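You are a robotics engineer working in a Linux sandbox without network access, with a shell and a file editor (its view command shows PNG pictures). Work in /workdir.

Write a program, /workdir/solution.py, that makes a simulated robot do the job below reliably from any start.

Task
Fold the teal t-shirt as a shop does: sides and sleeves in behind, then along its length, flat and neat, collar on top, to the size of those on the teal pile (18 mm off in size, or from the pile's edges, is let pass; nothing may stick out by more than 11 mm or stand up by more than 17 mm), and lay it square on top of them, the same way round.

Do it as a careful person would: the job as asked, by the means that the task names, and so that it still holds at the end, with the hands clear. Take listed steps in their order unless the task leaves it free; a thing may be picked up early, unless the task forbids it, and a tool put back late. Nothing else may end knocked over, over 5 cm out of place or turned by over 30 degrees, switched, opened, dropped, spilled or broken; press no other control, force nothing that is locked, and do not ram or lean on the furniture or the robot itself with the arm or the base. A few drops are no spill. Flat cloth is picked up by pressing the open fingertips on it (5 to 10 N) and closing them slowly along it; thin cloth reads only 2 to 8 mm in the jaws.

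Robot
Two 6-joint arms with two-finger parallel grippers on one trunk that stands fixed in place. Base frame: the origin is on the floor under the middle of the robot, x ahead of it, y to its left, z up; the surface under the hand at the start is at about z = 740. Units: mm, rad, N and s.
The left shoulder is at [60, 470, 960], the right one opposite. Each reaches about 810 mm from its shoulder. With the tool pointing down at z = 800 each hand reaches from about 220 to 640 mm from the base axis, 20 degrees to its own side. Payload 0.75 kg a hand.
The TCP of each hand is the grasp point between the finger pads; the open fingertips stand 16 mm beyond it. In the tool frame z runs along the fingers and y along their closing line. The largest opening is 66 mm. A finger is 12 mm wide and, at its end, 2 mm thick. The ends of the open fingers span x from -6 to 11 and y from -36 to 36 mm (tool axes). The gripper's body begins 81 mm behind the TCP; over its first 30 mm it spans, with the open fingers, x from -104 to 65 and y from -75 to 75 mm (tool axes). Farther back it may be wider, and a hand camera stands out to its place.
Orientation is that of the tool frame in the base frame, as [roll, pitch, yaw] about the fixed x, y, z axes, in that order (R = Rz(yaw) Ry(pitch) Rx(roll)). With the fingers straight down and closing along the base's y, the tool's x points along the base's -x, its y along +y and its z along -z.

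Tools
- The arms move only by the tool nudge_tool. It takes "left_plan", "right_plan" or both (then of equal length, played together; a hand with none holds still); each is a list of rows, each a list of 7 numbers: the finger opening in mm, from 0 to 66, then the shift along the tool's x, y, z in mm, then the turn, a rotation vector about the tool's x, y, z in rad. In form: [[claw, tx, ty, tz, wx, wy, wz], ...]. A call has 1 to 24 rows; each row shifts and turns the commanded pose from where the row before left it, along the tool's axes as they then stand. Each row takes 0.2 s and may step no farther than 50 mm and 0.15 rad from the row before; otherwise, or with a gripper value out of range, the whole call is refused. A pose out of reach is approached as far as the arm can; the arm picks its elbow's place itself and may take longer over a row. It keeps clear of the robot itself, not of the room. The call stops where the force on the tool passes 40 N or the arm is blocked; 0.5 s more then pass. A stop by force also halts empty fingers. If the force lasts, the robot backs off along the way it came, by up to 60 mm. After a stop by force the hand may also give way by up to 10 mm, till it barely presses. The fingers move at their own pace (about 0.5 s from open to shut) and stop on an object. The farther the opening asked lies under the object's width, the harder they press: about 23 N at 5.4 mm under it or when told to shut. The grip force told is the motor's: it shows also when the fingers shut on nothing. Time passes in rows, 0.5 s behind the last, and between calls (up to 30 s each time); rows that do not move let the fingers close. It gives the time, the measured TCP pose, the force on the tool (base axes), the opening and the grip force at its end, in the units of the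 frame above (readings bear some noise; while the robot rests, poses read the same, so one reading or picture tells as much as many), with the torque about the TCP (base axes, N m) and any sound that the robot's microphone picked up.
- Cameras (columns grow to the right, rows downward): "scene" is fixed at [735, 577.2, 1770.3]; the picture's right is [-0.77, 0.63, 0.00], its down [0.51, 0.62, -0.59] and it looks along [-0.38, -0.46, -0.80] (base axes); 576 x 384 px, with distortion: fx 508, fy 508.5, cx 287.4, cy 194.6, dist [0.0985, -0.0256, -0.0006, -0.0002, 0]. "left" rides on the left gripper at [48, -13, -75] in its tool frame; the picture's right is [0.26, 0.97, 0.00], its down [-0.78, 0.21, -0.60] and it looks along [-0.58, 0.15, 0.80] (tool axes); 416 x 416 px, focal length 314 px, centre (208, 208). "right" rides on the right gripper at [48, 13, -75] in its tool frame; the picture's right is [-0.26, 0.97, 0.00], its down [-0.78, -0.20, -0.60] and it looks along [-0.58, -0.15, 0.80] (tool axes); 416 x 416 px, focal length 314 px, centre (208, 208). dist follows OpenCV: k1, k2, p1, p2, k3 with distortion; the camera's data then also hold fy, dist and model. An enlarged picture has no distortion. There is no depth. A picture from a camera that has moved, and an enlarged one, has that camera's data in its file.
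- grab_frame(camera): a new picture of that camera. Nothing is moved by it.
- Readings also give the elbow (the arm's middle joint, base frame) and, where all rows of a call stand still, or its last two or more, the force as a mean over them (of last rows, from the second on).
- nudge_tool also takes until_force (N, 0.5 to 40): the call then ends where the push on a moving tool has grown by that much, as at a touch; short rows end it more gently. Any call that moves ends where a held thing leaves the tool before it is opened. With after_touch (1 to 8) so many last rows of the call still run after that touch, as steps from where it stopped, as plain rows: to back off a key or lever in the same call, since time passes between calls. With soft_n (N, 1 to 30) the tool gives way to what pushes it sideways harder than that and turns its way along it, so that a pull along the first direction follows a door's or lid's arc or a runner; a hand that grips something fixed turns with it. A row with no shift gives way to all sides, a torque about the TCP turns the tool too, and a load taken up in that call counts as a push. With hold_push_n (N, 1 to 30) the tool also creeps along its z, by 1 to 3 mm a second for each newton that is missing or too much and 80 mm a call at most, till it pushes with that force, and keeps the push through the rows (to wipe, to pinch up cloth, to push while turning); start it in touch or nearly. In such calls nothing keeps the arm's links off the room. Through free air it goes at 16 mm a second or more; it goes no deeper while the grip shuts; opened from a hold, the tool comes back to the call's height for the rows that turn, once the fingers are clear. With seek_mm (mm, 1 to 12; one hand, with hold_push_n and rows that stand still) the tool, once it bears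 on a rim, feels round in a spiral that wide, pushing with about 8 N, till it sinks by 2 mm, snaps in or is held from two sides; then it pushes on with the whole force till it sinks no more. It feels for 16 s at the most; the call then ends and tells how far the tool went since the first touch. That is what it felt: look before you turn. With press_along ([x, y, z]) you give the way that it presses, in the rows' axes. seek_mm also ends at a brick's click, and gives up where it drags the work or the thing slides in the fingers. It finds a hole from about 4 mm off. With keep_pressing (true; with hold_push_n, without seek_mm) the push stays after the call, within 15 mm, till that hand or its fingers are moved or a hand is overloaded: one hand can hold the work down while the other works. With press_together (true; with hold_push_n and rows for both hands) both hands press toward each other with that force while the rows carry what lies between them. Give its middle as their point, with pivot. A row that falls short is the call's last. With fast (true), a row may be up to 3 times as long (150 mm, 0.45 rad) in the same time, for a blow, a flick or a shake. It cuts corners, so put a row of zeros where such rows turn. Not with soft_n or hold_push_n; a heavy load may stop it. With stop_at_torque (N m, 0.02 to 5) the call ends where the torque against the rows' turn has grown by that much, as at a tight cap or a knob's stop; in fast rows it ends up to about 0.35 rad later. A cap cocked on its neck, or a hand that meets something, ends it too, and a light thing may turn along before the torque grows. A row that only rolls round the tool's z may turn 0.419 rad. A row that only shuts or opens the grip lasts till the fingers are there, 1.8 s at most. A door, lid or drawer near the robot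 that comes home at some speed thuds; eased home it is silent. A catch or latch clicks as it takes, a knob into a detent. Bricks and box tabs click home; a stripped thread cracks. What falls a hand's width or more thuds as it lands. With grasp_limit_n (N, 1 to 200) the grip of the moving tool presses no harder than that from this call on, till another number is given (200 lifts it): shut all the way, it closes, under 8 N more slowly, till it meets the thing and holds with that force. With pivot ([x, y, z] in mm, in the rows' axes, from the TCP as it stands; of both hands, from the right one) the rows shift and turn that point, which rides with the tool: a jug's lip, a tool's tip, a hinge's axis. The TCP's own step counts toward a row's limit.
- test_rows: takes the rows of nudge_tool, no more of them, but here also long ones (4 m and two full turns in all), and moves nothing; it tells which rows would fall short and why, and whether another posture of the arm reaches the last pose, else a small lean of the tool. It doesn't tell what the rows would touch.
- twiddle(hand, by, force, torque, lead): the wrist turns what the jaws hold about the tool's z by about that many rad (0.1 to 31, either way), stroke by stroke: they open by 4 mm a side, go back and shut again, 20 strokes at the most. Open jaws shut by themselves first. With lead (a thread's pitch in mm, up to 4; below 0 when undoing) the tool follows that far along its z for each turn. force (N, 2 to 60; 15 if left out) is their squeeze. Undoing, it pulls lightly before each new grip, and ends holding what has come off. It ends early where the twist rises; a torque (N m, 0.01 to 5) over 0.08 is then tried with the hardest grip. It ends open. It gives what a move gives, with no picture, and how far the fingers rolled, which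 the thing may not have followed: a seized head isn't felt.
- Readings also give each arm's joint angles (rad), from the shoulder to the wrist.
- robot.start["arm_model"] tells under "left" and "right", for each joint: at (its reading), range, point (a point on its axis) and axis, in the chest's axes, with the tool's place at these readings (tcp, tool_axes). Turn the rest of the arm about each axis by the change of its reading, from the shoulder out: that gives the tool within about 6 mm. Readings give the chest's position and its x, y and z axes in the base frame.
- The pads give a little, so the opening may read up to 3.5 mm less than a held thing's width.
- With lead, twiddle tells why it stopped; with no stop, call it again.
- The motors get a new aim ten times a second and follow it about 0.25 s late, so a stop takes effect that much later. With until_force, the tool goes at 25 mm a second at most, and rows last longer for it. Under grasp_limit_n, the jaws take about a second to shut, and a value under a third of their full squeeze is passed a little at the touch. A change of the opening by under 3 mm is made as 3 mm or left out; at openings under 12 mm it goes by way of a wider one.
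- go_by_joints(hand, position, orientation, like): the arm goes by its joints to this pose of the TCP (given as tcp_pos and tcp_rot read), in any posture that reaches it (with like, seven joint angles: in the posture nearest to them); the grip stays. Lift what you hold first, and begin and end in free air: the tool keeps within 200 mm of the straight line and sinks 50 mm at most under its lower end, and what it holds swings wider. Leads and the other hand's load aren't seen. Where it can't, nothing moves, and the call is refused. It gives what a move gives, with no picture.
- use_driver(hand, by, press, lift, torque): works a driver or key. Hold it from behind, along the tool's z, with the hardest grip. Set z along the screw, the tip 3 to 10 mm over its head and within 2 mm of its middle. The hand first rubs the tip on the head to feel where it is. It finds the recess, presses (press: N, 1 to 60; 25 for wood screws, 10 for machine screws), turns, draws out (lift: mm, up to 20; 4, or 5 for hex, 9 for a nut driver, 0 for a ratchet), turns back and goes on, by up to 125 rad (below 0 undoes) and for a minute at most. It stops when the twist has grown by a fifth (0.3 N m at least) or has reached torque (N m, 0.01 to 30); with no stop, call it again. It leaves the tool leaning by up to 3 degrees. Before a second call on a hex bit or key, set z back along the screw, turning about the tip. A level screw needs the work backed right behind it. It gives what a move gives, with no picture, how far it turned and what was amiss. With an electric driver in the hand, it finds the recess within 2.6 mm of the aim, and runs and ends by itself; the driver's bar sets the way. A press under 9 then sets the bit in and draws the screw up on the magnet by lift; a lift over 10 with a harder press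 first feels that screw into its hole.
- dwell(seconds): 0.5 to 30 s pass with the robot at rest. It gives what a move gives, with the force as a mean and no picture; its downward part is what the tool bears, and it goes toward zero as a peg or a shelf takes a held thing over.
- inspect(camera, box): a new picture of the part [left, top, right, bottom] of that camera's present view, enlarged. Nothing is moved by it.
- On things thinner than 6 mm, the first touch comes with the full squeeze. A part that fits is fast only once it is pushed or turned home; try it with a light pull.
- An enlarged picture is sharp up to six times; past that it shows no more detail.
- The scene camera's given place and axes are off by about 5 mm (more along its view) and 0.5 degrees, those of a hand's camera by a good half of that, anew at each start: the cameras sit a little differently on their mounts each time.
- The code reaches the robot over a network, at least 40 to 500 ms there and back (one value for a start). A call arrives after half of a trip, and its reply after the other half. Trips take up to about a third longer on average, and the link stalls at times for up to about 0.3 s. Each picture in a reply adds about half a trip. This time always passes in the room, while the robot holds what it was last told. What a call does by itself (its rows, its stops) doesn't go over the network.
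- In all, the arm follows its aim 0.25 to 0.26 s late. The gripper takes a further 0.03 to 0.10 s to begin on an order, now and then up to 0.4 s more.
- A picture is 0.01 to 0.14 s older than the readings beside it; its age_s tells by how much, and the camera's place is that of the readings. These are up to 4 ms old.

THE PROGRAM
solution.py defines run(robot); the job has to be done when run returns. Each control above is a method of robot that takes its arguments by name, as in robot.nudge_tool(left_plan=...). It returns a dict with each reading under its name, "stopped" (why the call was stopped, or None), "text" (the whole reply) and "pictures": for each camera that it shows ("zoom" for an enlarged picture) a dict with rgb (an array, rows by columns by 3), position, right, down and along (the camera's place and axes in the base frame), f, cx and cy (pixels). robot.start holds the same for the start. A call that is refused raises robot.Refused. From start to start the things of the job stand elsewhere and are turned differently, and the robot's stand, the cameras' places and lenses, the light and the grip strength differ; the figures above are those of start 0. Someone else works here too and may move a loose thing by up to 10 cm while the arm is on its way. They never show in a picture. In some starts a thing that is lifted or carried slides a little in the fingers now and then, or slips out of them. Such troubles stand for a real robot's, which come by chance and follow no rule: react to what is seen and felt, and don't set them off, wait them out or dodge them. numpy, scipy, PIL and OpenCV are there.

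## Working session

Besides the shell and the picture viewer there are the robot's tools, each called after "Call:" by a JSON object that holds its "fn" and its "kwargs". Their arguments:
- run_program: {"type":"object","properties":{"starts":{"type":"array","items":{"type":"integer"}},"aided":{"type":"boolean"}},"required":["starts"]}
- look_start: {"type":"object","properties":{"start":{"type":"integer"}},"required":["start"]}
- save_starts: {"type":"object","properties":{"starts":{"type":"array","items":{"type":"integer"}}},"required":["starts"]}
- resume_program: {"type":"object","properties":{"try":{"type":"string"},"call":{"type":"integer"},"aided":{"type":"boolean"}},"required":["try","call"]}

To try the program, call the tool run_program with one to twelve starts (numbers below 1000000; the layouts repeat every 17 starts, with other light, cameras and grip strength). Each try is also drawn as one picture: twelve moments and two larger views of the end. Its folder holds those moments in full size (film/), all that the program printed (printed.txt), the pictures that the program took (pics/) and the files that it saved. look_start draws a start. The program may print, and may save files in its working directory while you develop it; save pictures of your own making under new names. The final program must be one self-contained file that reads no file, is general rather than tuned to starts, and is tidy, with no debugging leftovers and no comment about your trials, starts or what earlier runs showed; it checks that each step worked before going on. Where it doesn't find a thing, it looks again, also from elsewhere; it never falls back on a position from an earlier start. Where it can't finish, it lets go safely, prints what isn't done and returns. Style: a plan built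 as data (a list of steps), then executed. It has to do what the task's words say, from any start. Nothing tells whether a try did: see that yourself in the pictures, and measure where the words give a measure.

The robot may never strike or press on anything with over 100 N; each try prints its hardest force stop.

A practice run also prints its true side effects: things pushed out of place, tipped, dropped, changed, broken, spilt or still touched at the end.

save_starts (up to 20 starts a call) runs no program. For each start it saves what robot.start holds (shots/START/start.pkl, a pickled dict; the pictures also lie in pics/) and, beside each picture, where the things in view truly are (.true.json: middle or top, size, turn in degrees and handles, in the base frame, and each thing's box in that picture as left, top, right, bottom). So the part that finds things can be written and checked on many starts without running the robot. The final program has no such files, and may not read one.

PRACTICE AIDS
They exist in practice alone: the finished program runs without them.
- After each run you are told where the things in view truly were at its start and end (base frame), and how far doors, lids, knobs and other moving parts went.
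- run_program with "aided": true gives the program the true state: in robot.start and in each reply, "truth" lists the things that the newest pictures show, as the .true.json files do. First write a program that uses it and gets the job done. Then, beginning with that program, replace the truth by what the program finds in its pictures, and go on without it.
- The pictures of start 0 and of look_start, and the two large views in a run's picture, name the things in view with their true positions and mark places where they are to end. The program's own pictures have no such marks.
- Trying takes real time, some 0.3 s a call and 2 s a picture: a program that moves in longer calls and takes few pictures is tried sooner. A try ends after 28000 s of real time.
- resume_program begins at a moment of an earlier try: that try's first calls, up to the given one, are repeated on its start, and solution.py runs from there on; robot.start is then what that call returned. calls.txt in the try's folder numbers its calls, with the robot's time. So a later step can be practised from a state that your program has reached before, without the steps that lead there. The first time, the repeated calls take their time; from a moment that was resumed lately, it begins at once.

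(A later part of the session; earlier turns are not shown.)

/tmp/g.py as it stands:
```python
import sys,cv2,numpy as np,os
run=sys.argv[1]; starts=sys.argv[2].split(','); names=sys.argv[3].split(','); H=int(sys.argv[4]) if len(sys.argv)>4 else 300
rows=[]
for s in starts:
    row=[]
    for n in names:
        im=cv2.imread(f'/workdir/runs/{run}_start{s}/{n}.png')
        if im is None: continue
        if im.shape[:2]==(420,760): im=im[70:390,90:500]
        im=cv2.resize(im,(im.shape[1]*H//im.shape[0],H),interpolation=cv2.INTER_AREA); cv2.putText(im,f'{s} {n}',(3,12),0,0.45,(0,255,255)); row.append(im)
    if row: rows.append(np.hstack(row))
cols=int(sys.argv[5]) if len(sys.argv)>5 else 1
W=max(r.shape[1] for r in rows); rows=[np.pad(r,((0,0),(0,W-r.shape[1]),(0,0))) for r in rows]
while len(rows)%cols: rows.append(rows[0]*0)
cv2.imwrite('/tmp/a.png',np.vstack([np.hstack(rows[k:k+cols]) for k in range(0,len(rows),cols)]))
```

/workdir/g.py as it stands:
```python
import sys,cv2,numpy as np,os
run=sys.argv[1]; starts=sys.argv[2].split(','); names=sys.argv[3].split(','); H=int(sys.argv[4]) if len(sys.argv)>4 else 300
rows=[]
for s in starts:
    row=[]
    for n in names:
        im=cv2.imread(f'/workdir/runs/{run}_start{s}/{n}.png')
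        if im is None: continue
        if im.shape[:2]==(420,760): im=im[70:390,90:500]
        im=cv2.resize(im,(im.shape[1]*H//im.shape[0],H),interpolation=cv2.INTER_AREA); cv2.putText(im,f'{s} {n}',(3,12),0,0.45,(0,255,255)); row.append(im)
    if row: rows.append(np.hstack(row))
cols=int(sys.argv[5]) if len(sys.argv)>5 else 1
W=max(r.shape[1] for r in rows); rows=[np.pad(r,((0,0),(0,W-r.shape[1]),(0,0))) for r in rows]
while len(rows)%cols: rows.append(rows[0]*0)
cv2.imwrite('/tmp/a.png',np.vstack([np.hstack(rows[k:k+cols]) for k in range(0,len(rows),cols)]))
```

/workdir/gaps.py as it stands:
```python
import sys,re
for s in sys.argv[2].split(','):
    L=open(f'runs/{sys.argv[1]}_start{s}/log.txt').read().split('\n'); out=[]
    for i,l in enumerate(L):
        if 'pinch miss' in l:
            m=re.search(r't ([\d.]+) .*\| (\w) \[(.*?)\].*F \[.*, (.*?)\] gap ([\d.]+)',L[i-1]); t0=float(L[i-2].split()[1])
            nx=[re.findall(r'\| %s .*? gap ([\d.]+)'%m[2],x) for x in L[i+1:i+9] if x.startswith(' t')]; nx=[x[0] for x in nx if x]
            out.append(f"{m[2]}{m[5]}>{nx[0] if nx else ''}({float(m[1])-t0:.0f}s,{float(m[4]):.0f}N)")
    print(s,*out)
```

Call:
{"fn": "run_program", "kwargs": {"starts": [0,1,3,4,5,6,7,9,11,13,15,16], "aided": true}}

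```text
start 0: the program ran to its end; ended at 281 s after 125 calls; force stops 0; side effects: none; picture: runs/014_start0/film.png
truly, at the start (base frame, mm): teal t-shirt middle [481.0, 137.0, 766.0], its own corners (two of the hem, then the upper outer ends) [[422.0, 136.0, 746.0], [464.0, 170.0, 742.0], [478.0, 102.0, 741.0], [534.0, 273.0, 747.0]], the middle of its top edge [533.0, 158.0, 742.0], 20% lying open; blue card box right side middle [433.0, 361.0, 741.0], turned to 0.0 degrees (shut 90.0, open 0.0); blue card box right front ear middle [331.0, 361.0, 741.0], turned to -0.0 degrees (shut 90.0, open 0.0); blue card box right back ear middle [532.0, 361.0, 741.0], turned to 0.0 degrees (shut 90.0, open 0.0); blue card box middle [433.0, 480.0, 741.0], turned -90.0 degrees; blue card box front wall middle [334.0, 480.0, 741.0], turned to -0.0 degrees (shut 90.0, open 0.0); blue card box wall top middle [308.0, 480.0, 741.0], turned to -0.0 degrees (shut 90.0, open 0.0); blue card box inner wall middle [283.0, 480.0, 741.0], turned to 0.0 degrees (shut 90.0, open 0.0); blue card box back wall middle [532.0, 480.0, 741.0], turned to -0.0 degrees (shut 90.0, open 0.0); blue card box right lid wing middle [629.0, 371.0, 741.0], turned to 0.0 degrees (shut 90.0, open 0.0); blue card box left side middle [433.0, 599.0, 741.0], turned to 0.0 degrees (shut 90.0, open 0.0); blue card box lid middle [626.0, 480.0, 741.0], turned to 0.0 degrees (shut 90.0, open 0.0); blue card box left front ear middle [331.0, 599.0, 741.0], turned to -0.0 degrees (shut 90.0, open 0.0); blue card box left back ear middle [532.0, 599.0, 741.0], turned to 0.0 degrees (shut 90.0, open 0.0)
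truly, at the end (base frame, mm): teal t-shirt middle [462.0, -4.0, 756.0], its own corners (two of the hem, then the upper outer ends) [[502.0, 113.0, 744.0], [551.0, -121.0, 752.0], [517.0, -45.0, 757.0], [535.0, 74.0, 745.0]], the middle of its top edge [570.0, -33.0, 742.0], 32% lying open; blue card box right front ear middle [331.0, 361.0, 741.0], turned to -0.0 degrees (shut 90.0, open 0.0); blue card box right side middle [433.0, 361.0, 741.0], turned to -0.0 degrees (shut 90.0, open 0.0); blue card box right back ear middle [532.0, 361.0, 741.0], turned to 0.0 degrees (shut 90.0, open 0.0); blue card box front wall middle [334.0, 480.0, 741.0], turned to -0.0 degrees (shut 90.0, open 0.0); blue card box middle [433.0, 480.0, 741.0], turned -90.0 degrees; blue card box wall top middle [308.0, 480.0, 741.0], turned to 0.0 degrees (shut 90.0, open 0.0); blue card box inner wall middle [283.0, 480.0, 741.0], turned to 0.0 degrees (shut 90.0, open 0.0); blue card box right lid wing middle [629.0, 371.0, 741.0], turned to 0.0 degrees (shut 90.0, open 0.0); blue card box back wall middle [532.0, 480.0, 741.0], turned to -0.0 degrees (shut 90.0, open 0.0)
truly, parts that move: blue card box right side turns from 90 (shut) to 0 (open) degrees: 0 at the start, 0 to 0 on the way, -0 at the end; blue card box right front ear turns from 90 (shut) to 0 (open) degrees: -0 at the start, -0 to -0 on the way, -0 at the end; blue card box right back ear turns from 90 (shut) to 0 (open) degrees: 0 at the start, 0 to 0 on the way, 0 at the end; blue card box front wall turns from 90 (shut) to 0 (open) degrees: -0 at the start, -0 to -0 on the way, -0 at the end; blue card box wall top turns from 90 (shut) to 0 (open) degrees: -0 at the start, -0 to -0 on the way, 0 at the end; blue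 card box inner wall turns from 90 (shut) to 0 (open) degrees: 0 at the start, 0 to 0 on the way, 0 at the end; blue card box back wall turns from 90 (shut) to 0 (open) degrees: -0 at the start, -0 to -0 on the way, -0 at the end; blue card box right lid wing turns from 90 (shut) to 0 (open) degrees: 0 at the start, 0 to 0 on the way, 0 at the end

start 1: the program ran to its end; ended at 249 s after 99 calls; force stops 0; side effects: none; picture: runs/014_start1/film.png
truly, at the start (base frame, mm): teal t-shirt middle [368.0, -62.0, 766.0], its own corners (two of the hem, then the upper outer ends) [[322.0, -101.0, 746.0], [333.0, -48.0, 742.0], [387.0, -91.0, 741.0], [323.0, 77.0, 747.0]], the middle of its top edge [395.0, -14.0, 742.0], 20% lying open; blue card box right front ear middle [232.0, 261.0, 741.0], turned to -0.0 degrees (shut 90.0, open 0.0); blue card box right side middle [333.0, 261.0, 741.0], turned to 0.0 degrees (shut 90.0, open 0.0); blue card box right back ear middle [432.0, 261.0, 741.0], turned to 0.0 degrees (shut 90.0, open 0.0); blue card box front wall middle [234.0, 380.0, 741.0], turned to -0.0 degrees (shut 90.0, open 0.0); folded teal t-shirt middle [460.0, -521.0, 771.0], turned -58.0 degrees; blue card box wall top middle [208.0, 380.0, 741.0], turned to -0.0 degrees (shut 90.0, open 0.0); blue card box middle [333.0, 380.0, 741.0], turned -90.0 degrees; blue card box inner wall middle [183.0, 380.0, 741.0], turned to 0.0 degrees (shut 90.0, open 0.0); folded teal t-shirt middle [466.0, -512.0, 750.0], turned -61.0 degrees; blue card box right lid wing middle [529.0, 271.0, 741.0], turned to 0.0 degrees (shut 90.0, open 0.0)
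truly, at the end (base frame, mm): teal t-shirt middle [393.0, 91.0, 748.0], its own corners (two of the hem, then the upper outer ends) [[461.0, 345.0, 745.0], [338.0, 345.0, 744.0], [392.0, -41.0, 741.0], [404.0, -30.0, 745.0]], the middle of its top edge [391.0, -131.0, 752.0], 56% lying open; blue card box lid middle [545.0, 379.0, 741.0], turned to 0.0 degrees (shut 90.0, open 0.0); blue card box right lid wing middle [548.0, 270.0, 742.0], turned to 0.2 degrees (shut 90.0, open 0.0); blue card box back wall middle [451.0, 379.0, 741.0], turned to -0.0 degrees (shut 90.0, open 0.0); blue card box lid flap middle [634.0, 379.0, 742.0], turned to 0.3 degrees (shut 90.0, open 0.0); blue card box left lid wing middle [548.0, 488.0, 742.0], turned to 0.1 degrees (shut 90.0, open 0.0); box leaflet middle [747.0, 380.0, 873.0], turned -90.0 degrees; blue card box left back ear middle [450.0, 498.0, 742.0], turned to 0.0 degrees (shut 90.0, open 0.0); blue card box middle [351.0, 379.0, 742.0], turned -90.0 degrees; blue card box right side middle [351.0, 259.0, 742.0], turned to 0.0 degrees (shut 90.0, open 0.0); cased cassette middle [450.0, 571.0, 775.0], turned 0.0 degrees; blue card box left side middle [351.0, 498.0, 742.0], turned to 0.1 degrees (shut 90.0, open 0.0); blue card box front wall middle [252.0, 379.0, 742.0], turned to 0.0 degrees (shut 90.0, open 0.0); blue card box right front ear middle [250.0, 260.0, 742.0], turned to 0.1 degrees (shut 90.0, open 0.0); blue card box wall top middle [226.0, 379.0, 742.0], turned to 0.0 degrees (shut 90.0, open 0.0); memory stick pack middle [320.0, 585.0, 748.0], turned -6.0 degrees
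truly, parts that move: blue card box right front ear turns from 90 (shut) to 0 (open) degrees: -0 at the start, -0 to 0.1 on the way, 0.1 at the end; blue card box right side turns from 90 (shut) to 0 (open) degrees: 0 at the start, 0 to 0 on the way, 0 at the end; blue card box right back ear turns from 90 (shut) to 0 (open) degrees: 0 at the start, 0 to 0 on the way, 0 at the end; blue card box front wall turns from 90 (shut) to 0 (open) degrees: -0 at the start, -0 to -0 on the way, 0 at the end; blue card box wall top turns from 90 (shut) to 0 (open) degrees: -0 at the start, -0 to -0 on the way, 0 at the end; blue card box inner wall turns from 90 (shut) to 0 (open) degrees: 0 at the start, 0 to 0 on the way, 0 at the end; blue card box right lid wing turns from 90 (shut) to 0 (open) degrees: 0 at the start, 0 to 0.2 on the way, 0.2 at the end; blue card box back wall turns from 90 (shut) to 0 (open) degrees: -0 at the start, -0.1 to -0 on the way, -0 at the end
trouble a hand fell short of its aim

start 3: the program ran to its end; ended at 287 s after 124 calls; force stops 0; side effects: none; picture: runs/014_start3/film.png
truly, at the start (base frame, mm): teal t-shirt middle [353.0, -45.0, 766.0], its own corners (two of the hem, then the upper outer ends) [[293.0, -43.0, 746.0], [337.0, -12.0, 742.0], [348.0, -80.0, 741.0], [413.0, 88.0, 747.0]], the middle of its top edge [405.0, -27.0, 742.0], 20% lying open; blue card box right front ear middle [232.0, 261.0, 741.0], turned to -0.0 degrees (shut 90.0, open 0.0); blue card box right side middle [333.0, 261.0, 741.0], turned to 0.0 degrees (shut 90.0, open 0.0); blue card box right back ear middle [432.0, 261.0, 741.0], turned to 0.0 degrees (shut 90.0, open 0.0); blue card box front wall middle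 [234.0, 380.0, 741.0], turned to -0.0 degrees (shut 90.0, open 0.0); blue card box wall top middle [208.0, 380.0, 741.0], turned to -0.0 degrees (shut 90.0, open 0.0); blue card box inner wall middle [183.0, 380.0, 741.0], turned to 0.0 degrees (shut 90.0, open 0.0); blue card box middle [333.0, 380.0, 741.0], turned -90.0 degrees
truly, at the end (base frame, mm): teal t-shirt middle [448.0, 31.0, 758.0], its own corners (two of the hem, then the upper outer ends) [[563.0, 53.0, 742.0], [537.0, -17.0, 766.0], [548.0, 7.0, 754.0], [446.0, 139.0, 745.0]], the middle of its top edge [480.0, 80.0, 741.0], 25% lying open; blue card box right side middle [333.0, 261.0, 742.0], turned to -0.0 degrees (shut 90.0, open 0.0); blue card box right back ear middle [432.0, 261.0, 742.0], turned to 0.0 degrees (shut 90.0, open 0.0); blue card box right front ear middle [232.0, 261.0, 742.0], turned to 0.0 degrees (shut 90.0, open 0.0); blue card box right lid wing middle [529.0, 271.0, 742.0], turned to 0.0 degrees (shut 90.0, open 0.0); blue card box middle [333.0, 380.0, 742.0], turned -90.0 degrees; blue card box back wall middle [433.0, 380.0, 742.0], turned to -0.0 degrees (shut 90.0, open 0.0); blue card box front wall middle [234.0, 380.0, 742.0], turned to 0.0 degrees (shut 90.0, open 0.0); blue card box lid middle [527.0, 380.0, 742.0], turned to 0.0 degrees (shut 90.0, open 0.0); blue card box wall top middle [208.0, 380.0, 742.0], turned to 0.0 degrees (shut 90.0, open 0.0); blue card box inner wall middle [183.0, 380.0, 742.0], turned to 0.0 degrees (shut 90.0, open 0.0); blue card box left side middle [333.0, 499.0, 742.0], turned to -0.0 degrees (shut 90.0, open 0.0); blue card box left back ear middle [432.0, 499.0, 742.0], turned to -0.0 degrees (shut 90.0, open 0.0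); blue card box lid flap middle [616.0, 380.0, 742.0], turned to 0.0 degrees (shut 90.0, open 0.0); blue card box left lid wing middle [529.0, 489.0, 741.0], turned to 0.0 degrees (shut 90.0, open 0.0); blue card box left front ear middle [232.0, 499.0, 742.0], turned to 0.0 degrees (shut 90.0, open 0.0)
truly, parts that move: blue card box right front ear turns from 90 (shut) to 0 (open) degrees: -0 at the start, -0 to -0 on the way, 0 at the end; blue card box right side turns from 90 (shut) to 0 (open) degrees: 0 at the start, 0 to 0 on the way, -0 at the end; blue card box right back ear turns from 90 (shut) to 0 (open) degrees: 0 at the start, 0 to 0 on the way, 0 at the end; blue card box front wall turns from 90 (shut) to 0 (open) degrees: -0 at the start, -0 to -0 on the way, 0 at the end; blue card box wall top turns from 90 (shut) to 0 (open) degrees: -0 at the start, -0 to -0 on the way, 0 at the end; blue card box inner wall turns from 90 (shut) to 0 (open) degrees: 0 at the start, 0 to 0 on the way, 0 at the end; blue card box back wall turns from 90 (shut) to 0 (open) degrees: -0 at the start, -0.1 to -0 on the way, -0 at the end; blue card box right lid wing turns from 90 (shut) to 0 (open) degrees: 0 at the start, 0 to 0 on the way, 0 at the end

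start 4: the program ran to its end; ended at 293 s after 122 calls; force stops 0; side effects: merch pile was pushed out of place; merch tee is still touched; picture: runs/014_start4/film.png
truly, at the start (base frame, mm): teal t-shirt middle [352.0, -45.0, 766.0], its own corners (two of the hem, then the upper outer ends) [[296.0, -65.0, 746.0], [325.0, -20.0, 742.0], [360.0, -79.0, 741.0], [358.0, 101.0, 747.0]], the middle of its top edge [394.0, -9.0, 742.0], 21% lying open; blue card box right back ear middle [432.0, 261.0, 741.0], turned to 0.0 degrees (shut 90.0, open 0.0); blue card box right side middle [333.0, 261.0, 741.0], turned to 0.0 degrees (shut 90.0, open 0.0); blue card box right lid wing middle [529.0, 271.0, 741.0], turned to 0.0 degrees (shut 90.0, open 0.0); blue card box back wall middle [432.0, 380.0, 741.0], turned to -0.0 degrees (shut 90.0, open 0.0); blue card box middle [333.0, 380.0, 741.0], turned -90.0 degrees; blue card box lid middle [526.0, 380.0, 741.0], turned to 0.0 degrees (shut 90.0, open 0.0); blue card box lid flap middle [616.0, 380.0, 741.0], turned to 0.0 degrees (shut 90.0, open 0.0); box leaflet middle [747.0, 380.0, 873.0], turned -90.0 degrees
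truly, at the end (base frame, mm): teal t-shirt middle [418.0, 101.0, 750.0], its own corners (two of the hem, then the upper outer ends) [[471.0, 328.0, 747.0], [401.0, 344.0, 745.0], [405.0, -17.0, 741.0], [493.0, -8.0, 742.0]], the middle of its top edge [431.0, -114.0, 742.0], 52% lying open; blue card box right lid wing middle [543.0, 271.0, 742.0], turned to 0.3 degrees (shut 90.0, open 0.0); blue card box right side middle [347.0, 261.0, 742.0], turned to 0.0 degrees (shut 90.0, open 0.0); blue card box right front ear middle [245.0, 260.0, 742.0], turned to 0.0 degrees (shut 90.0, open 0.0); blue card box back wall middle [446.0, 380.0, 742.0], turned to -0.0 degrees (shut 90.0, open 0.0); blue card box lid middle [540.0, 380.0, 741.0], turned to 0.0 degrees (shut 90.0, open 0.0); blue card box middle [347.0, 380.0, 742.0], turned -90.0 degrees; blue card box front wall middle [247.0, 379.0, 742.0], turned to 0.0 degrees (shut 90.0, open 0.0); blue card box wall top middle [222.0, 379.0, 742.0], turned to 0.0 degrees (shut 90.0, open 0.0); blue card box lid flap middle [630.0, 380.0, 742.0], turned to 0.2 degrees (shut 90.0, open 0.0); blue card box inner wall middle [196.0, 379.0, 742.0], turned to 0.0 degrees (shut 90.0, open 0.0); folded teal t-shirt middle [379.0, -273.0, 771.0], turned -82.0 degrees; blue card box left back ear middle [445.0, 499.0, 742.0], turned to -0.0 degrees (shut 90.0, open 0.0); blue card box left lid wing middle [543.0, 489.0, 742.0], turned to 0.0 degrees (shut 90.0, open 0.0); box leaflet middle [747.0, 380.0, 873.0], turned -90.0 degrees; folded teal t-shirt middle [387.0, -280.0, 750.0], turned -82.0 degrees
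truly, parts that move: blue card box right back ear turns from 90 (shut) to 0 (open) degrees: 0 at the start, 0 to 0 on the way, 0 at the end; blue card box right side turns from 90 (shut) to 0 (open) degrees: 0 at the start, 0 to 0 on the way, 0 at the end; blue card box right lid wing turns from 90 (shut) to 0 (open) degrees: 0 at the start, 0 to 0.3 on the way, 0.3 at the end; blue card box back wall turns from 90 (shut) to 0 (open) degrees: -0 at the start, -0.1 to -0 on the way, -0 at the end; blue card box lid turns from 90 (shut) to 0 (open) degrees: 0 at the start, 0 to 0.1 on the way, 0 at the end; blue card box lid flap turns from 90 (shut) to 0 (open) degrees: 0 at the start, 0 to 0.2 on the way, 0.2 at the end; blue card box right front ear turns from 90 (shut) to 0 (open) degrees: -0 at the start, -0 to -0 on the way, 0 at the end; blue card box front wall turns from 90 (shut) to 0 (open) degrees: -0 at the start, -0 to -0 on the way, 0 at the end
trouble a hand fell short of its aim

start 5: the program ran to its end; ended at 185 s after 80 calls; force stops 0; side effects: merch tee is still touched; picture: runs/014_start5/film.png
truly, at the start (base frame, mm): teal t-shirt middle [439.0, -117.0, 766.0], its own corners (two of the hem, then the upper outer ends) [[381.0, -133.0, 746.0], [413.0, -90.0, 742.0], [444.0, -152.0, 741.0], [457.0, 28.0, 747.0]], the middle of its top edge [484.0, -85.0, 742.0], 20% lying open; blue card box right side middle [383.0, 211.0, 741.0], turned to 0.0 degrees (shut 90.0, open 0.0); blue card box right front ear middle [281.0, 211.0, 741.0], turned to -0.0 degrees (shut 90.0, open 0.0); blue card box right back ear middle [482.0, 211.0, 741.0], turned to 0.0 degrees (shut 90.0, open 0.0); blue card box middle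 [383.0, 330.0, 741.0], turned -90.0 degrees; blue card box front wall middle [284.0, 330.0, 741.0], turned to -0.0 degrees (shut 90.0, open 0.0); blue card box wall top middle [258.0, 330.0, 741.0], turned to -0.0 degrees (shut 90.0, open 0.0); blue card box inner wall middle [233.0, 330.0, 741.0], turned to 0.0 degrees (shut 90.0, open 0.0); blue card box right lid wing middle [579.0, 221.0, 741.0], turned to 0.0 degrees (shut 90.0, open 0.0); blue card box back wall middle [482.0, 330.0, 741.0], turned to -0.0 degrees (shut 90.0, open 0.0)
truly, at the end (base frame, mm): teal t-shirt middle [453.0, 40.0, 746.0], its own corners (two of the hem, then the upper outer ends) [[586.0, 304.0, 755.0], [343.0, 290.0, 744.0], [432.0, -98.0, 741.0], [649.0, -66.0, 741.0]], the middle of its top edge [441.0, -180.0, 742.0], 78% lying open; blue card box right front ear middle [281.0, 212.0, 742.0], turned to 0.0 degrees (shut 90.0, open 0.0); blue card box front wall middle [283.0, 331.0, 742.0], turned to 0.0 degrees (shut 90.0, open 0.0); blue card box wall top middle [257.0, 331.0, 742.0], turned to 0.0 degrees (shut 90.0, open 0.0); blue card box inner wall middle [232.0, 331.0, 742.0], turned to 0.0 degrees (shut 90.0, open 0.0); blue card box right side middle [382.0, 211.0, 742.0], turned to 0.0 degrees (shut 90.0, open 0.0); blue card box middle [383.0, 330.0, 741.0], turned -90.0 degrees; blue card box left front ear middle [281.0, 450.0, 742.0], turned to 0.0 degrees (shut 90.0, open 0.0); blue card box right back ear middle [481.0, 211.0, 742.0], turned to 0.0 degrees (shut 90.0, open 0.0); blue card box back wall middle [482.0, 330.0, 742.0], turned to -0.0 degrees (shut 90.0, open 0.0); blue card box left side middle [383.0, 450.0, 742.0], turned to 0.0 degrees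 (shut 90.0, open 0.0); blue card box left back ear middle [481.0, 449.0, 742.0], turned to 0.0 degrees (shut 90.0, open 0.0); badge tin middle [270.0, 535.0, 749.0], turned -78.0 degrees; memory stick pack middle [370.0, 535.0, 748.0], turned -6.0 degrees; blue card box right lid wing middle [579.0, 221.0, 741.0], turned to 0.0 degrees (shut 90.0, open 0.0); blue card box lid middle [576.0, 330.0, 741.0], turned to -0.0 degrees (shut 90.0, open 0.0)
truly, parts that move: blue card box right side turns from 90 (shut) to 0 (open) degrees: 0 at the start, 0 to 0 on the way, 0 at the end; blue card box right front ear turns from 90 (shut) to 0 (open) degrees: -0 at the start, -0 to -0 on the way, 0 at the end; blue card box right back ear turns from 90 (shut) to 0 (open) degrees: 0 at the start, 0 to 0 on the way, 0 at the end; blue card box front wall turns from 90 (shut) to 0 (open) degrees: -0 at the start, -0 to -0 on the way, 0 at the end; blue card box wall top turns from 90 (shut) to 0 (open) degrees: -0 at the start, -0 to -0 on the way, 0 at the end; blue card box inner wall turns from 90 (shut) to 0 (open) degrees: 0 at the start, 0 to 0 on the way, 0 at the end; blue card box right lid wing turns from 90 (shut) to 0 (open) degrees: 0 at the start, 0 to 0 on the way, 0 at the end; blue card box back wall turns from 90 (shut) to 0 (open) degrees: -0 at the start, -0 to -0 on the way, -0 at the end
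trouble stopped in row 1 (right hand): the held thing left the tool; the commanded pose is now the measured one

start 6: the program ran to its end; ended at 321 s after 128 calls; force stops 0; side effects: merch pile was pushed out of place; merch tee is still touched; picture: runs/014_start6/film.png
truly, at the start (base frame, mm): teal t-shirt middle [393.0, -25.0, 766.0], its own corners (two of the hem, then the upper outer ends) [[346.0, -60.0, 746.0], [360.0, -8.0, 742.0], [411.0, -55.0, 741.0], [357.0, 117.0, 747.0]], the middle of its top edge [423.0, 22.0, 742.0], 20% lying open; blue card box right front ear middle [282.0, 211.0, 741.0], turned to -0.0 degrees (shut 90.0, open 0.0); blue card box right side middle [383.0, 211.0, 741.0], turned to 0.0 degrees (shut 90.0, open 0.0); blue card box right back ear middle [482.0, 211.0, 741.0], turned to 0.0 degrees (shut 90.0, open 0.0); blue card box front wall middle [284.0, 330.0, 741.0], turned to -0.0 degrees (shut 90.0, open 0.0); blue card box wall top middle [258.0, 330.0, 741.0], turned to -0.0 degrees (shut 90.0, open 0.0); blue card box inner wall middle [233.0, 330.0, 741.0], turned to 0.0 degrees (shut 90.0, open 0.0); blue card box middle [383.0, 330.0, 741.0], turned -90.0 degrees; blue card box back wall middle [483.0, 330.0, 741.0], turned to -0.0 degrees (shut 90.0, open 0.0)
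truly, at the end (base frame, mm): teal t-shirt middle [412.0, -272.0, 794.0], its own corners (two of the hem, then the upper outer ends) [[490.0, -119.0, 742.0], [441.0, -305.0, 783.0], [467.0, -346.0, 794.0], [467.0, -199.0, 804.0]], the middle of its top edge [495.0, -268.0, 806.0], 33% lying open; folded teal t-shirt middle [396.0, -289.0, 771.0], turned -77.0 degrees; folded teal t-shirt middle [409.0, -291.0, 750.0], turned -78.0 degrees; blue card box right front ear middle [281.0, 211.0, 742.0], turned to 0.0 degrees (shut 90.0, open 0.0)
truly, parts that move: blue card box right front ear turns from 90 (shut) to 0 (open) degrees: -0 at the start, -0 to -0 on the way, 0 at the end; blue card box right side turns from 90 (shut) to 0 (open) degrees: 0 at the start, 0 to 0 on the way, -0 at the end; blue card box right back ear turns from 90 (shut) to 0 (open) degrees: 0 at the start, 0 to 0 on the way, 0 at the end; blue card box front wall turns from 90 (shut) to 0 (open) degrees: -0 at the start, -0 to -0 on the way, 0 at the end; blue card box wall top turns from 90 (shut) to 0 (open) degrees: -0 at the start, -0 to -0 on the way, -0 at the end; blue card box inner wall turns from 90 (shut) to 0 (open) degrees: 0 at the start, 0 to 0 on the way, -0 at the end; blue card box back wall turns from 90 (shut) to 0 (open) degrees: -0 at the start, -0 to -0 on the way, -0 at the end; blue card box left side turns from 90 (shut) to 0 (open) degrees: 0 at the start, 0 to 0 on the way, -0 at the end
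trouble a hand fell short of its aim

start 7: the program ran to its end; ended at 303 s after 126 calls; force stops 0; side effects: none; picture: runs/014_start7/film.png
truly, at the start (base frame, mm): teal t-shirt middle [523.0, 88.0, 766.0], its own corners (two of the hem, then the upper outer ends) [[463.0, 86.0, 746.0], [504.0, 120.0, 742.0], [520.0, 53.0, 741.0], [573.0, 225.0, 747.0]], the middle of its top edge [574.0, 110.0, 742.0], 20% lying open; blue card box right front ear middle [332.0, 411.0, 741.0], turned to -0.0 degrees (shut 90.0, open 0.0); blue card box right side middle [433.0, 411.0, 741.0], turned to 0.0 degrees (shut 90.0, open 0.0); blue card box right back ear middle [532.0, 411.0, 741.0], turned to 0.0 degrees (shut 90.0, open 0.0); folded teal t-shirt middle [401.0, -412.0, 771.0], turned -104.0 degrees; blue card box front wall middle [334.0, 530.0, 741.0], turned to -0.0 degrees (shut 90.0, open 0.0); blue card box wall top middle [308.0, 530.0, 741.0], turned to -0.0 degrees (shut 90.0, open 0.0); blue card box inner wall middle [283.0, 530.0, 741.0], turned to 0.0 degrees (shut 90.0, open 0.0); folded teal t-shirt middle [411.0, -414.0, 750.0], turned -107.0 degrees; blue card box middle [433.0, 530.0, 741.0], turned -90.0 degrees
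truly, at the end (base frame, mm): teal t-shirt middle [461.0, -12.0, 753.0], its own corners (two of the hem, then the upper outer ends) [[552.0, 80.0, 768.0], [575.0, -109.0, 750.0], [516.0, -49.0, 746.0], [524.0, 15.0, 751.0]], the middle of its top edge [580.0, -13.0, 743.0], 33% lying open; blue card box right side middle [433.0, 411.0, 741.0], turned to 0.0 degrees (shut 90.0, open 0.0); blue card box right front ear middle [332.0, 411.0, 741.0], turned to -0.0 degrees (shut 90.0, open 0.0); blue card box right back ear middle [532.0, 411.0, 741.0], turned to 0.0 degrees (shut 90.0, open 0.0); blue card box right lid wing middle [629.0, 421.0, 741.0], turned to 0.0 degrees (shut 90.0, open 0.0)
truly, parts that move: blue card box right front ear turns from 90 (shut) to 0 (open) degrees: -0 at the start, -0 to -0 on the way, -0 at the end; blue card box right side turns from 90 (shut) to 0 (open) degrees: 0 at the start, 0 to 0 on the way, 0 at the end; blue card box right back ear turns from 90 (shut) to 0 (open) degrees: 0 at the start, 0 to 0 on the way, 0 at the end; blue card box front wall turns from 90 (shut) to 0 (open) degrees: -0 at the start, -0 to -0 on the way, -0 at the end; blue card box wall top turns from 90 (shut) to 0 (open) degrees: -0 at the start, -0 to -0 on the way, -0 at the end; blue card box inner wall turns from 90 (shut) to 0 (open) degrees: 0 at the start, 0 to 0 on the way, 0 at the end; blue card box back wall turns from 90 (shut) to 0 (open) degrees: -0 at the start, -0 to -0 on the way, -0 at the end; blue card box right lid wing turns from 90 (shut) to 0 (open) degrees: 0 at the start, 0 to 0 on the way, 0 at the end

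start 9: the program ran to its end; ended at 210 s after 89 calls; force stops 0; side effects: none; picture: runs/014_start9/film.png
truly, at the start (base frame, mm): teal t-shirt middle [423.0, 118.0, 766.0], its own corners (two of the hem, then the upper outer ends) [[365.0, 104.0, 746.0], [399.0, 146.0, 742.0], [428.0, 83.0, 741.0], [446.0, 262.0, 747.0]], the middle of its top edge [469.0, 149.0, 742.0], 20% lying open; blue card box right front ear middle [331.0, 361.0, 741.0], turned to -0.0 degrees (shut 90.0, open 0.0); blue card box right side middle [433.0, 361.0, 741.0], turned to 0.0 degrees (shut 90.0, open 0.0); blue card box right back ear middle [532.0, 361.0, 741.0], turned to 0.0 degrees (shut 90.0, open 0.0); blue card box front wall middle [334.0, 480.0, 741.0], turned to -0.0 degrees (shut 90.0, open 0.0); blue card box wall top middle [308.0, 480.0, 741.0], turned to -0.0 degrees (shut 90.0, open 0.0); blue card box middle [433.0, 480.0, 741.0], turned -90.0 degrees; blue card box inner wall middle [283.0, 480.0, 741.0], turned to 0.0 degrees (shut 90.0, open 0.0); blue card box right lid wing middle [629.0, 371.0, 741.0], turned to 0.0 degrees (shut 90.0, open 0.0); blue card box back wall middle [532.0, 480.0, 741.0], turned to -0.0 degrees (shut 90.0, open 0.0)
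truly, at the end (base frame, mm): teal t-shirt middle [505.0, -80.0, 753.0], its own corners (two of the hem, then the upper outer ends) [[412.0, 69.0, 746.0], [543.0, -249.0, 742.0], [446.0, -120.0, 764.0], [667.0, -85.0, 760.0]], the middle of its top edge [400.0, -134.0, 757.0], 36% lying open; blue card box right back ear middle [532.0, 361.0, 741.0], turned to 0.0 degrees (shut 90.0, open 0.0); blue card box right side middle [433.0, 361.0, 741.0], turned to 0.0 degrees (shut 90.0, open 0.0); blue card box right lid wing middle [629.0, 371.0, 741.0], turned to 0.0 degrees (shut 90.0, open 0.0); blue card box right front ear middle [331.0, 361.0, 741.0], turned to -0.0 degrees (shut 90.0, open 0.0); blue card box back wall middle [532.0, 480.0, 741.0], turned to -0.0 degrees (shut 90.0, open 0.0); blue card box middle [433.0, 480.0, 741.0], turned -90.0 degrees
truly, parts that move: blue card box right front ear turns from 90 (shut) to 0 (open) degrees: -0 at the start, -0 to -0 on the way, -0 at the end; blue card box right side turns from 90 (shut) to 0 (open) degrees: 0 at the start, 0 to 0 on the way, 0 at the end; blue card box right back ear turns from 90 (shut) to 0 (open) degrees: 0 at the start, 0 to 0 on the way, 0 at the end; blue card box front wall turns from 90 (shut) to 0 (open) degrees: -0 at the start, -0 to -0 on the way, -0 at the end; blue card box wall top turns from 90 (shut) to 0 (open) degrees: -0 at the start, -0 to -0 on the way, -0 at the end; blue card box inner wall turns from 90 (shut) to 0 (open) degrees: 0 at the start, 0 to 0 on the way, 0 at the end; blue card box right lid wing turns from 90 (shut) to 0 (open) degrees: 0 at the start, 0 to 0 on the way, 0 at the end; blue card box back wall turns from 90 (shut) to 0 (open) degrees: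 -0 at the start, -0 to -0 on the way, -0 at the end
  return _methods._mean(a, axis=axis, dtype=dtype,
  ret = ret.dtype.type(ret / rcount)
trouble out of reach

start 11: the program ran to its end; ended at 188 s after 89 calls; force stops 0; side effects: none; picture: runs/014_start11/film.png
truly, at the start (base frame, mm): teal t-shirt middle [432.0, 64.0, 766.0], its own corners (two of the hem, then the upper outer ends) [[372.0, 61.0, 746.0], [413.0, 96.0, 742.0], [429.0, 29.0, 741.0], [481.0, 201.0, 747.0]], the middle of its top edge [482.0, 86.0, 742.0], 20% lying open; blue card box right front ear middle [332.0, 361.0, 741.0], turned to -0.0 degrees (shut 90.0, open 0.0); blue card box right side middle [433.0, 361.0, 741.0], turned to 0.0 degrees (shut 90.0, open 0.0); blue card box right back ear middle [532.0, 361.0, 741.0], turned to 0.0 degrees (shut 90.0, open 0.0)
truly, at the end (base frame, mm): teal t-shirt middle [504.0, -143.0, 756.0], its own corners (two of the hem, then the upper outer ends) [[466.0, 65.0, 745.0], [457.0, -274.0, 741.0], [419.0, -212.0, 741.0], [677.0, -209.0, 752.0]], the middle of its top edge [410.0, -227.0, 763.0], 40% lying open; blue card box right side middle [433.0, 361.0, 741.0], turned to 0.0 degrees (shut 90.0, open 0.0); blue card box right back ear middle [532.0, 361.0, 741.0], turned to 0.0 degrees (shut 90.0, open 0.0); folded teal t-shirt middle [449.0, -387.0, 771.0], turned -114.0 degrees; blue card box right front ear middle [332.0, 361.0, 741.0], turned to -0.0 degrees (shut 90.0, open 0.0)
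truly, parts that move: blue card box right front ear turns from 90 (shut) to 0 (open) degrees: -0 at the start, -0 to -0 on the way, -0 at the end; blue card box right side turns from 90 (shut) to 0 (open) degrees: 0 at the start, 0 to 0 on the way, 0 at the end; blue card box right back ear turns from 90 (shut) to 0 (open) degrees: 0 at the start, 0 to 0 on the way, 0 at the end; blue card box front wall turns from 90 (shut) to 0 (open) degrees: -0 at the start, -0 to -0 on the way, -0 at the end; blue card box inner wall turns from 90 (shut) to 0 (open) degrees: 0 at the start, 0 to 0 on the way, 0 at the end; blue card box back wall turns from 90 (shut) to 0 (open) degrees: -0 at the start, -0 to -0 on the way, -0 at the end; blue card box right lid wing turns from 90 (shut) to 0 (open) degrees: 0 at the start, 0 to 0 on the way, 0 at the end; blue card box left front ear turns from 90 (shut) to 0 (open) degrees: -0 at the start, -0 to -0 on the way, -0 at the end
trouble out of reach

start 13: the program ran to its end; ended at 360 s after 161 calls; force stops 0; side effects: none; picture: runs/014_start13/film.png
truly, at the start (base frame, mm): teal t-shirt middle [475.0, 42.0, 766.0], its own corners (two of the hem, then the upper outer ends) [[434.0, -2.0, 746.0], [439.0, 52.0, 742.0], [497.0, 15.0, 741.0], [414.0, 174.0, 747.0]], the middle of its top edge [495.0, 93.0, 742.0], 20% lying open; blue card box right front ear middle [282.0, 311.0, 741.0], turned to -0.0 degrees (shut 90.0, open 0.0); blue card box right side middle [383.0, 311.0, 741.0], turned to 0.0 degrees (shut 90.0, open 0.0); blue card box right back ear middle [482.0, 311.0, 741.0], turned to 0.0 degrees (shut 90.0, open 0.0); blue card box front wall middle [284.0, 430.0, 741.0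], turned to -0.0 degrees (shut 90.0, open 0.0); blue card box middle [383.0, 430.0, 741.0], turned -90.0 degrees; blue card box wall top middle [258.0, 430.0, 741.0], turned to -0.0 degrees (shut 90.0, open 0.0); blue card box inner wall middle [233.0, 430.0, 741.0], turned to 0.0 degrees (shut 90.0, open 0.0); blue card box right lid wing middle [579.0, 321.0, 741.0], turned to 0.0 degrees (shut 90.0, open 0.0); blue card box back wall middle [483.0, 430.0, 741.0], turned to -0.0 degrees (shut 90.0, open 0.0)
truly, at the end (base frame, mm): teal t-shirt middle [420.0, -557.0, 789.0], its own corners (two of the hem, then the upper outer ends) [[571.0, -524.0, 758.0], [428.0, -711.0, 747.0], [442.0, -638.0, 791.0], [532.0, -543.0, 792.0]], the middle of its top edge [507.0, -638.0, 783.0], 33% lying open; folded teal t-shirt middle [414.0, -545.0, 771.0], turned -124.0 degrees; folded teal t-shirt middle [425.0, -543.0, 750.0], turned -119.0 degrees; blue card box right side middle [400.0, 308.0, 742.0], turned to 0.1 degrees (shut 90.0, open 0.0); blue card box right front ear middle [298.0, 307.0, 742.0], turned to 0.0 degrees (shut 90.0, open 0.0); blue card box right back ear middle [499.0, 310.0, 742.0], turned to 0.2 degrees (shut 90.0, open 0.0); blue card box middle [398.0, 427.0, 742.0], turned -89.0 degrees; blue card box front wall middle [299.0, 426.0, 742.0], turned to 0.1 degrees (shut 90.0, open 0.0); yellow patch plug middle [-23.0, -774.0, 746.0], turned 70.0 degrees; blue card box right lid wing middle [596.0, 322.0, 742.0], turned to 0.2 degrees (shut 90.0, open 0.0); blue card box wall top middle [273.0, 425.0, 742.0], turned to -0.0 degrees (shut 90.0, open 0.0); blue card box back wall middle [497.0, 429.0, 741.0], turned to -0.0 degrees (shut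 90.0, open 0.0); blue card box inner wall middle [247.0, 425.0, 742.0], turned to -0.0 degrees (shut 90.0, open 0.0); blue card box lid middle [591.0, 431.0, 741.0], turned to 0.0 degrees (shut 90.0, open 0.0)
truly, parts that move: blue card box right front ear turns from 90 (shut) to 0 (open) degrees: -0 at the start, -0 to -0 on the way, 0 at the end; blue card box right side turns from 90 (shut) to 0 (open) degrees: 0 at the start, 0 to 0.1 on the way, 0.1 at the end; blue card box right back ear turns from 90 (shut) to 0 (open) degrees: 0 at the start, 0 to 0.6 on the way, 0.2 at the end; blue card box front wall turns from 90 (shut) to 0 (open) degrees: -0 at the start, -0 to 0.3 on the way, 0.1 at the end; blue card box wall top turns from 90 (shut) to 0 (open) degrees: -0 at the start, -0 to -0 on the way, -0 at the end; blue card box inner wall turns from 90 (shut) to 0 (open) degrees: 0 at the start, 0 to 0 on the way, -0 at the end; blue card box right lid wing turns from 90 (shut) to 0 (open) degrees: 0 at the start, 0 to 0.2 on the way, 0.2 at the end; blue card box back wall turns from 90 (shut) to 0 (open) degrees: -0 at the start, -0 to -0 on the way, -0 at the end
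trouble a hand fell short of its aim

start 15: the program ran to its end; ended at 302 s after 124 calls; force stops 0; side effects: none; picture: runs/014_start15/film.png
truly, at the start (base frame, mm): teal t-shirt middle [490.0, -160.0, 766.0], its own corners (two of the hem, then the upper outer ends) [[438.0, -190.0, 746.0], [458.0, -140.0, 742.0], [504.0, -192.0, 741.0], [470.0, -16.0, 747.0]], the middle of its top edge [525.0, -117.0, 742.0], 21% lying open; blue card box right front ear middle [332.0, 161.0, 741.0], turned to -0.0 degrees (shut 90.0, open 0.0); blue card box right side middle [433.0, 161.0, 741.0], turned to 0.0 degrees (shut 90.0, open 0.0); blue card box right back ear middle [532.0, 161.0, 741.0], turned to 0.0 degrees (shut 90.0, open 0.0); blue card box front wall middle [334.0, 280.0, 741.0], turned to -0.0 degrees (shut 90.0, open 0.0); blue card box wall top middle [308.0, 280.0, 741.0], turned to -0.0 degrees (shut 90.0, open 0.0); blue card box inner wall middle [283.0, 280.0, 741.0], turned to 0.0 degrees (shut 90.0, open 0.0); blue card box middle [433.0, 280.0, 741.0], turned -90.0 degrees; blue card box back wall middle [533.0, 280.0, 741.0], turned to -0.0 degrees (shut 90.0, open 0.0); blue card box right lid wing middle [629.0, 171.0, 741.0], turned to 0.0 degrees (shut 90.0, open 0.0)
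truly, at the end (base frame, mm): teal t-shirt middle [448.0, -5.0, 751.0], its own corners (two of the hem, then the upper outer ends) [[558.0, 97.0, 753.0], [567.0, -104.0, 752.0], [514.0, -38.0, 745.0], [499.0, 26.0, 747.0]], the middle of its top edge [569.0, -8.0, 745.0], 34% lying open; blue card box right side middle [415.0, 161.0, 742.0], turned to 0.0 degrees (shut 90.0, open 0.0); blue card box right front ear middle [313.0, 161.0, 742.0], turned to -0.0 degrees (shut 90.0, open 0.0); blue card box middle [415.0, 280.0, 741.0], turned -90.0 degrees; blue card box front wall middle [316.0, 280.0, 742.0], turned to 0.0 degrees (shut 90.0, open 0.0); blue card box wall top middle [290.0, 280.0, 742.0], turned to -0.2 degrees (shut 90.0, open 0.0); blue card box right back ear middle [514.0, 161.0, 742.0], turned to 0.1 degrees (shut 90.0, open 0.0); blue card box inner wall middle [265.0, 280.0, 742.0], turned to 0.2 degrees (shut 90.0, open 0.0); blue card box back wall middle [514.0, 280.0, 741.0], turned to 0.0 degrees (shut 90.0, open 0.0); blue card box left side middle [415.0, 399.0, 742.0], turned to 0.0 degrees (shut 90.0, open 0.0); blue card box left front ear middle [313.0, 399.0, 742.0], turned to -0.0 degrees (shut 90.0, open 0.0); blue card box right lid wing middle [611.0, 171.0, 742.0], turned to 0.1 degrees (shut 90.0, open 0.0); blue card box left back ear middle [514.0, 399.0, 742.0], turned to 0.1 degrees (shut 90.0, open 0.0); blue card box lid middle [608.0, 280.0, 741.0], turned to -0.0 degrees (shut 90.0, open 0.0); memory stick pack middle [420.0, 485.0, 748.0], turned -6.0 degrees; cased cassette middle [550.0, 471.0, 775.0], turned 0.0 degrees
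truly, parts that move: blue card box right front ear turns from 90 (shut) to 0 (open) degrees: -0 at the start, -0 to -0 on the way, -0 at the end; blue card box right side turns from 90 (shut) to 0 (open) degrees: 0 at the start, 0 to 0 on the way, 0 at the end; blue card box right back ear turns from 90 (shut) to 0 (open) degrees: 0 at the start, 0 to 0.1 on the way, 0.1 at the end; blue card box front wall turns from 90 (shut) to 0 (open) degrees: -0 at the start, -0 to -0 on the way, 0 at the end; blue card box wall top turns from 90 (shut) to 0 (open) degrees: -0 at the start, -0.2 to -0 on the way, -0.2 at the end; blue card box inner wall turns from 90 (shut) to 0 (open) degrees: 0 at the start, 0 to 0.3 on the way, 0.2 at the end; blue card box back wall turns from 90 (shut) to 0 (open) degrees: -0 at the start, -0 to -0 on the way, 0 at the end; blue card box right lid wing turns from 90 (shut) to 0 (open) degrees: 0 at the start, 0 to 0.1 on the way, 0.1 at the end

start 16: the program ran to its end; ended at 326 s after 129 calls; force stops 0; side effects: merch pile was pushed out of place; picture: runs/014_start16/film.png
truly, at the start (base frame, mm): teal t-shirt middle [544.0, 92.0, 766.0], its own corners (two of the hem, then the upper outer ends) [[484.0, 89.0, 746.0], [525.0, 124.0, 742.0], [542.0, 57.0, 741.0], [592.0, 230.0, 747.0]], the middle of its top edge [594.0, 114.0, 742.0], 20% lying open; blue card box right front ear middle [332.0, 361.0, 741.0], turned to -0.0 degrees (shut 90.0, open 0.0); blue card box right side middle [433.0, 361.0, 741.0], turned to 0.0 degrees (shut 90.0, open 0.0); blue card box right back ear middle [532.0, 361.0, 741.0], turned to 0.0 degrees (shut 90.0, open 0.0); blue card box front wall middle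 [334.0, 480.0, 741.0], turned to -0.0 degrees (shut 90.0, open 0.0); blue card box wall top middle [308.0, 480.0, 741.0], turned to -0.0 degrees (shut 90.0, open 0.0); blue card box inner wall middle [283.0, 480.0, 741.0], turned to 0.0 degrees (shut 90.0, open 0.0); blue card box middle [433.0, 480.0, 741.0], turned -90.0 degrees
truly, at the end (base frame, mm): teal t-shirt middle [418.0, -170.0, 793.0], its own corners (two of the hem, then the upper outer ends) [[486.0, -101.0, 805.0], [505.0, -26.0, 746.0], [463.0, -68.0, 741.0], [458.0, -186.0, 816.0]], the middle of its top edge [513.0, -208.0, 785.0], 21% lying open; folded teal t-shirt middle [392.0, -269.0, 771.0], turned -75.0 degrees; folded teal t-shirt middle [405.0, -267.0, 750.0], turned -76.0 degrees; yellow synth lead middle [131.0, -743.0, 742.0]
truly, parts that move: blue card box right front ear turns from 90 (shut) to 0 (open) degrees: -0 at the start, -0 to 0.1 on the way, 0.1 at the end; blue card box right side turns from 90 (shut) to 0 (open) degrees: 0 at the start, -0.1 to 0 on the way, -0 at the end; blue card box right back ear turns from 90 (shut) to 0 (open) degrees: 0 at the start, 0 to 0 on the way, -0 at the end; blue card box front wall turns from 90 (shut) to 0 (open) degrees: -0 at the start, -0 to -0 on the way, 0 at the end; blue card box wall top turns from 90 (shut) to 0 (open) degrees: -0 at the start, -0 to -0 on the way, -0 at the end; blue card box inner wall turns from 90 (shut) to 0 (open) degrees: 0 at the start, 0 to 0 on the way, 0 at the end; blue card box back wall turns from 90 (shut) to 0 (open) degrees: -0 at the start, -0 to -0 on the way, -0 at the end; blue card box right lid wing turns from 90 (shut) to 0 (open) degrees: 0 at the start, 0 to 0 on the way,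 0 at the end
trouble stopped in row 4 (left hand): the arm was blocked (arm near the robot's body); the commanded pose is now the measured one
```

```bash
cd /workdir; python3 g.py 014 0,1,3,4 m5,f0,f1,g0 380 1; cp /tmp/a.png /tmp/a1.png; python3 g.py 014 5,6,7,9 m5,f0,f1,g0 380 1; cp /tmp/a.png /tmp/a2.png; python3 g.py 014 11,13,15,16 m5,f0,f1,g0 380 1; cp /tmp/a.png /tmp/a3.png; for s in 0 1 3 4 5 6 7 9 11 13 15 16; do grep layout runs/014_start$s/log.txt | cut -c1-330| sed "s/'//g"; done; python3 gaps.py 014 0,1,3,4,5,6,7,9,11,13,15,16
```

```text
layout 0 {y0: 0, sleeves: 450, hw: 32.0, hd: 17, hemlow: 6, W: 216, sw: 30.0, end: 11, X: 295, Y: 50, low: 9, rel: ((0.35, 14), (0.0, 36), (0.35, 14)), chest: 240, lw: 34.0, inset: 28, peel: 150, pile: False, px: 390, py: -392, plow: 15}
layout 1 {y0: 0, sleeves: 450, hw: 32.0, hd: 17, hemlow: -3, W: 216, sw: 30.0, end: 11, X: 295, Y: 105, low: 9, rel: ((0.0, 36), (0.35, 36), (0.35, 14)), chest: 240, lw: 34.0, inset: 16, peel: 0, pile: True, px: 390, py: -392, plow: 15}
layout 3 {y0: 0, sleeves: 450, hw: 32.0, hd: 17, hemlow: 6, W: 216, sw: 30.0, end: 11, X: 295, Y: 50, low: 9, rel: ((0.35, 36), (0.0, 0), (0.0, 36)), chest: 240, lw: 46.0, inset: 16, peel: 150, pile: False, px: 390, py: -392, plow: 15}
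layout 4 {y0: 0, sleeves: 450, hw: 32.0, hd: 17, hemlow: -3, W: 216, sw: 30.0, end: 18, X: 295, Y: 125, low: 9, rel: ((0.0, 0), (0.35, 14), (0.0, 36)), chest: 240, lw: 46.0, inset: 28, peel: 150, pile: True, px: 390, py: -392, plow: 15}
layout 5 {y0: -25, sleeves: 450, hw: 32.0, hd: 17, hemlow: 6, W: 216, sw: 30.0, end: 18, X: 295, Y: 50, low: 14, rel: ((0.35, 14), (0.35, 36), (0.35, 36)), chest: 240, lw: 34.0, inset: 16, peel: 0, pile: False, px: 390, py: -392, plow: 15}
layout 6 {y0: -25, sleeves: 450, hw: 32.0, hd: 17, hemlow: -3, W: 216, sw: 30.0, end: 18, X: 295, Y: 105, low: 14, rel: ((0.0, 36), (0.0, 0), (0.35, 36)), chest: 240, lw: 34.0, inset: 16, peel: 150, pile: True, px: 390, py: -392, plow: 15}
layout 7 {y0: 15, sleeves: 450, hw: 32.0, hd: 17, hemlow: 6, W: 216, sw: 38.0, end: 11, X: 295, Y: 50, low: 14, rel: ((0.35, 36), (0.35, 14), (0.35, 14)), chest: 240, lw: 46.0, inset: 28, peel: 150, pile: False, px: 390, py: -392, plow: 22}
layout 9 {y0: 0, sleeves: 450, hw: 32.0, hd: 17, hemlow: -3, W: 216, sw: 38.0, end: 11, X: 295, Y: 125, low: 14, rel: ((0.0, 0), (0.0, 36), (0.35, 14)), chest: 240, lw: 46.0, inset: 16, peel: 0, pile: True, px: 390, py: -392, plow: 22}
layout 11 {y0: 25, sleeves: 450, hw: 32.0, hd: 17, hemlow: 6, W: 216, sw: 38.0, end: 11, X: 295, Y: 50, low: 9, rel: ((0.35, 14), (0.0, 0), (0.0, 36)), chest: 240, lw: 34.0, inset: 16, peel: 150, pile: False, px: 390, py: -392, plow: 22}
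layout 13 {y0: 0, sleeves: 450, hw: 32.0, hd: 17, hemlow: -3, W: 216, sw: 38.0, end: 18, X: 295, Y: 105, low: 9, rel: ((0.0, 36), (0.35, 14), (0.0, 36)), chest: 240, lw: 34.0, inset: 28, peel: 150, pile: True, px: 390, py: -392, plow: 22}
layout 15 {y0: -40, sleeves: 450, hw: 32.0, hd: 17, hemlow: 6, W: 216, sw: 38.0, end: 18, X: 295, Y: 50, low: 9, rel: ((0.35, 36), (0.0, 36), (0.35, 36)), chest: 240, lw: 46.0, inset: 16, peel: 0, pile: False, px: 390, py: -392, plow: 22}
layout 16 {y0: 0, sleeves: 450, hw: 32.0, hd: 17, hemlow: -3, W: 216, sw: 38.0, end: 18, X: 295, Y: 125, low: 9, rel: ((0.0, 0), (0.35, 36), (0.35, 36)), chest: 240, lw: 46.0, inset: 16, peel: 150, pile: True, px: 390, py: -392, plow: 22}[ WARN:0@0.092] global loadsave.cpp:275 findDecoder imread_('/workdir/runs/014_start1/f1.png'): can't open/read file: check file path/integrity
[ WARN:0@0.093] global loadsave.cpp:275 findDecoder imread_('/workdir/runs/014_start1/g0.png'): can't open/read file: check file path/integrity
[ WARN:0@0.183] global loadsave.cpp:275 findDecoder imread_('/workdir/runs/014_start4/g0.png'): can't open/read file: check file path/integrity
[ WARN:0@0.023] global loadsave.cpp:275 findDecoder imread_('/workdir/runs/014_start5/f0.png'): can't open/read file: check file path/integrity
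[ WARN:0@0.023] global loadsave.cpp:275 findDecoder imread_('/workdir/runs/014_start5/f1.png'): can't open/read file: check file path/integrity
[ WARN:0@0.023] global loadsave.cpp:275 findDecoder imread_('/workdir/runs/014_start5/g0.png'): can't open/read file: check file path/integrity
[ WARN:0@0.066] global loadsave.cpp:275 findDecoder imread_('/workdir/runs/014_start6/g0.png'): can't open/read file: check file path/integrity
[ WARN:0@0.145] global loadsave.cpp:275 findDecoder imread_('/workdir/runs/014_start9/f1.png'): can't open/read file: check file path/integrity
[ WARN:0@0.145] global loadsave.cpp:275 findDecoder imread_('/workdir/runs/014_start9/g0.png'): can't open/read file: check file path/integrity
[ WARN:0@0.039] global loadsave.cpp:275 findDecoder imread_('/workdir/runs/014_start11/f1.png'): can't open/read file: check file path/integrity
[ WARN:0@0.039] global loadsave.cpp:275 findDecoder imread_('/workdir/runs/014_start11/g0.png'): can't open/read file: check file path/integrity
[ WARN:0@0.183] global loadsave.cpp:275 findDecoder imread_('/workdir/runs/014_start16/g0.png'): can't open/read file: check file path/integrity
Traceback (most recent call last):
  File "/workdir/gaps.py", line 7, in <module>
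    nx=[re.findall(r'\| %s .*? gap ([\d.]+)'%m[2],x) for x in L[i+1:i+9] if x.startswith(' t')]; nx=[x[0] for x in nx if x]
                                             ~^^^
TypeError: 'NoneType' object is not subscriptable
```

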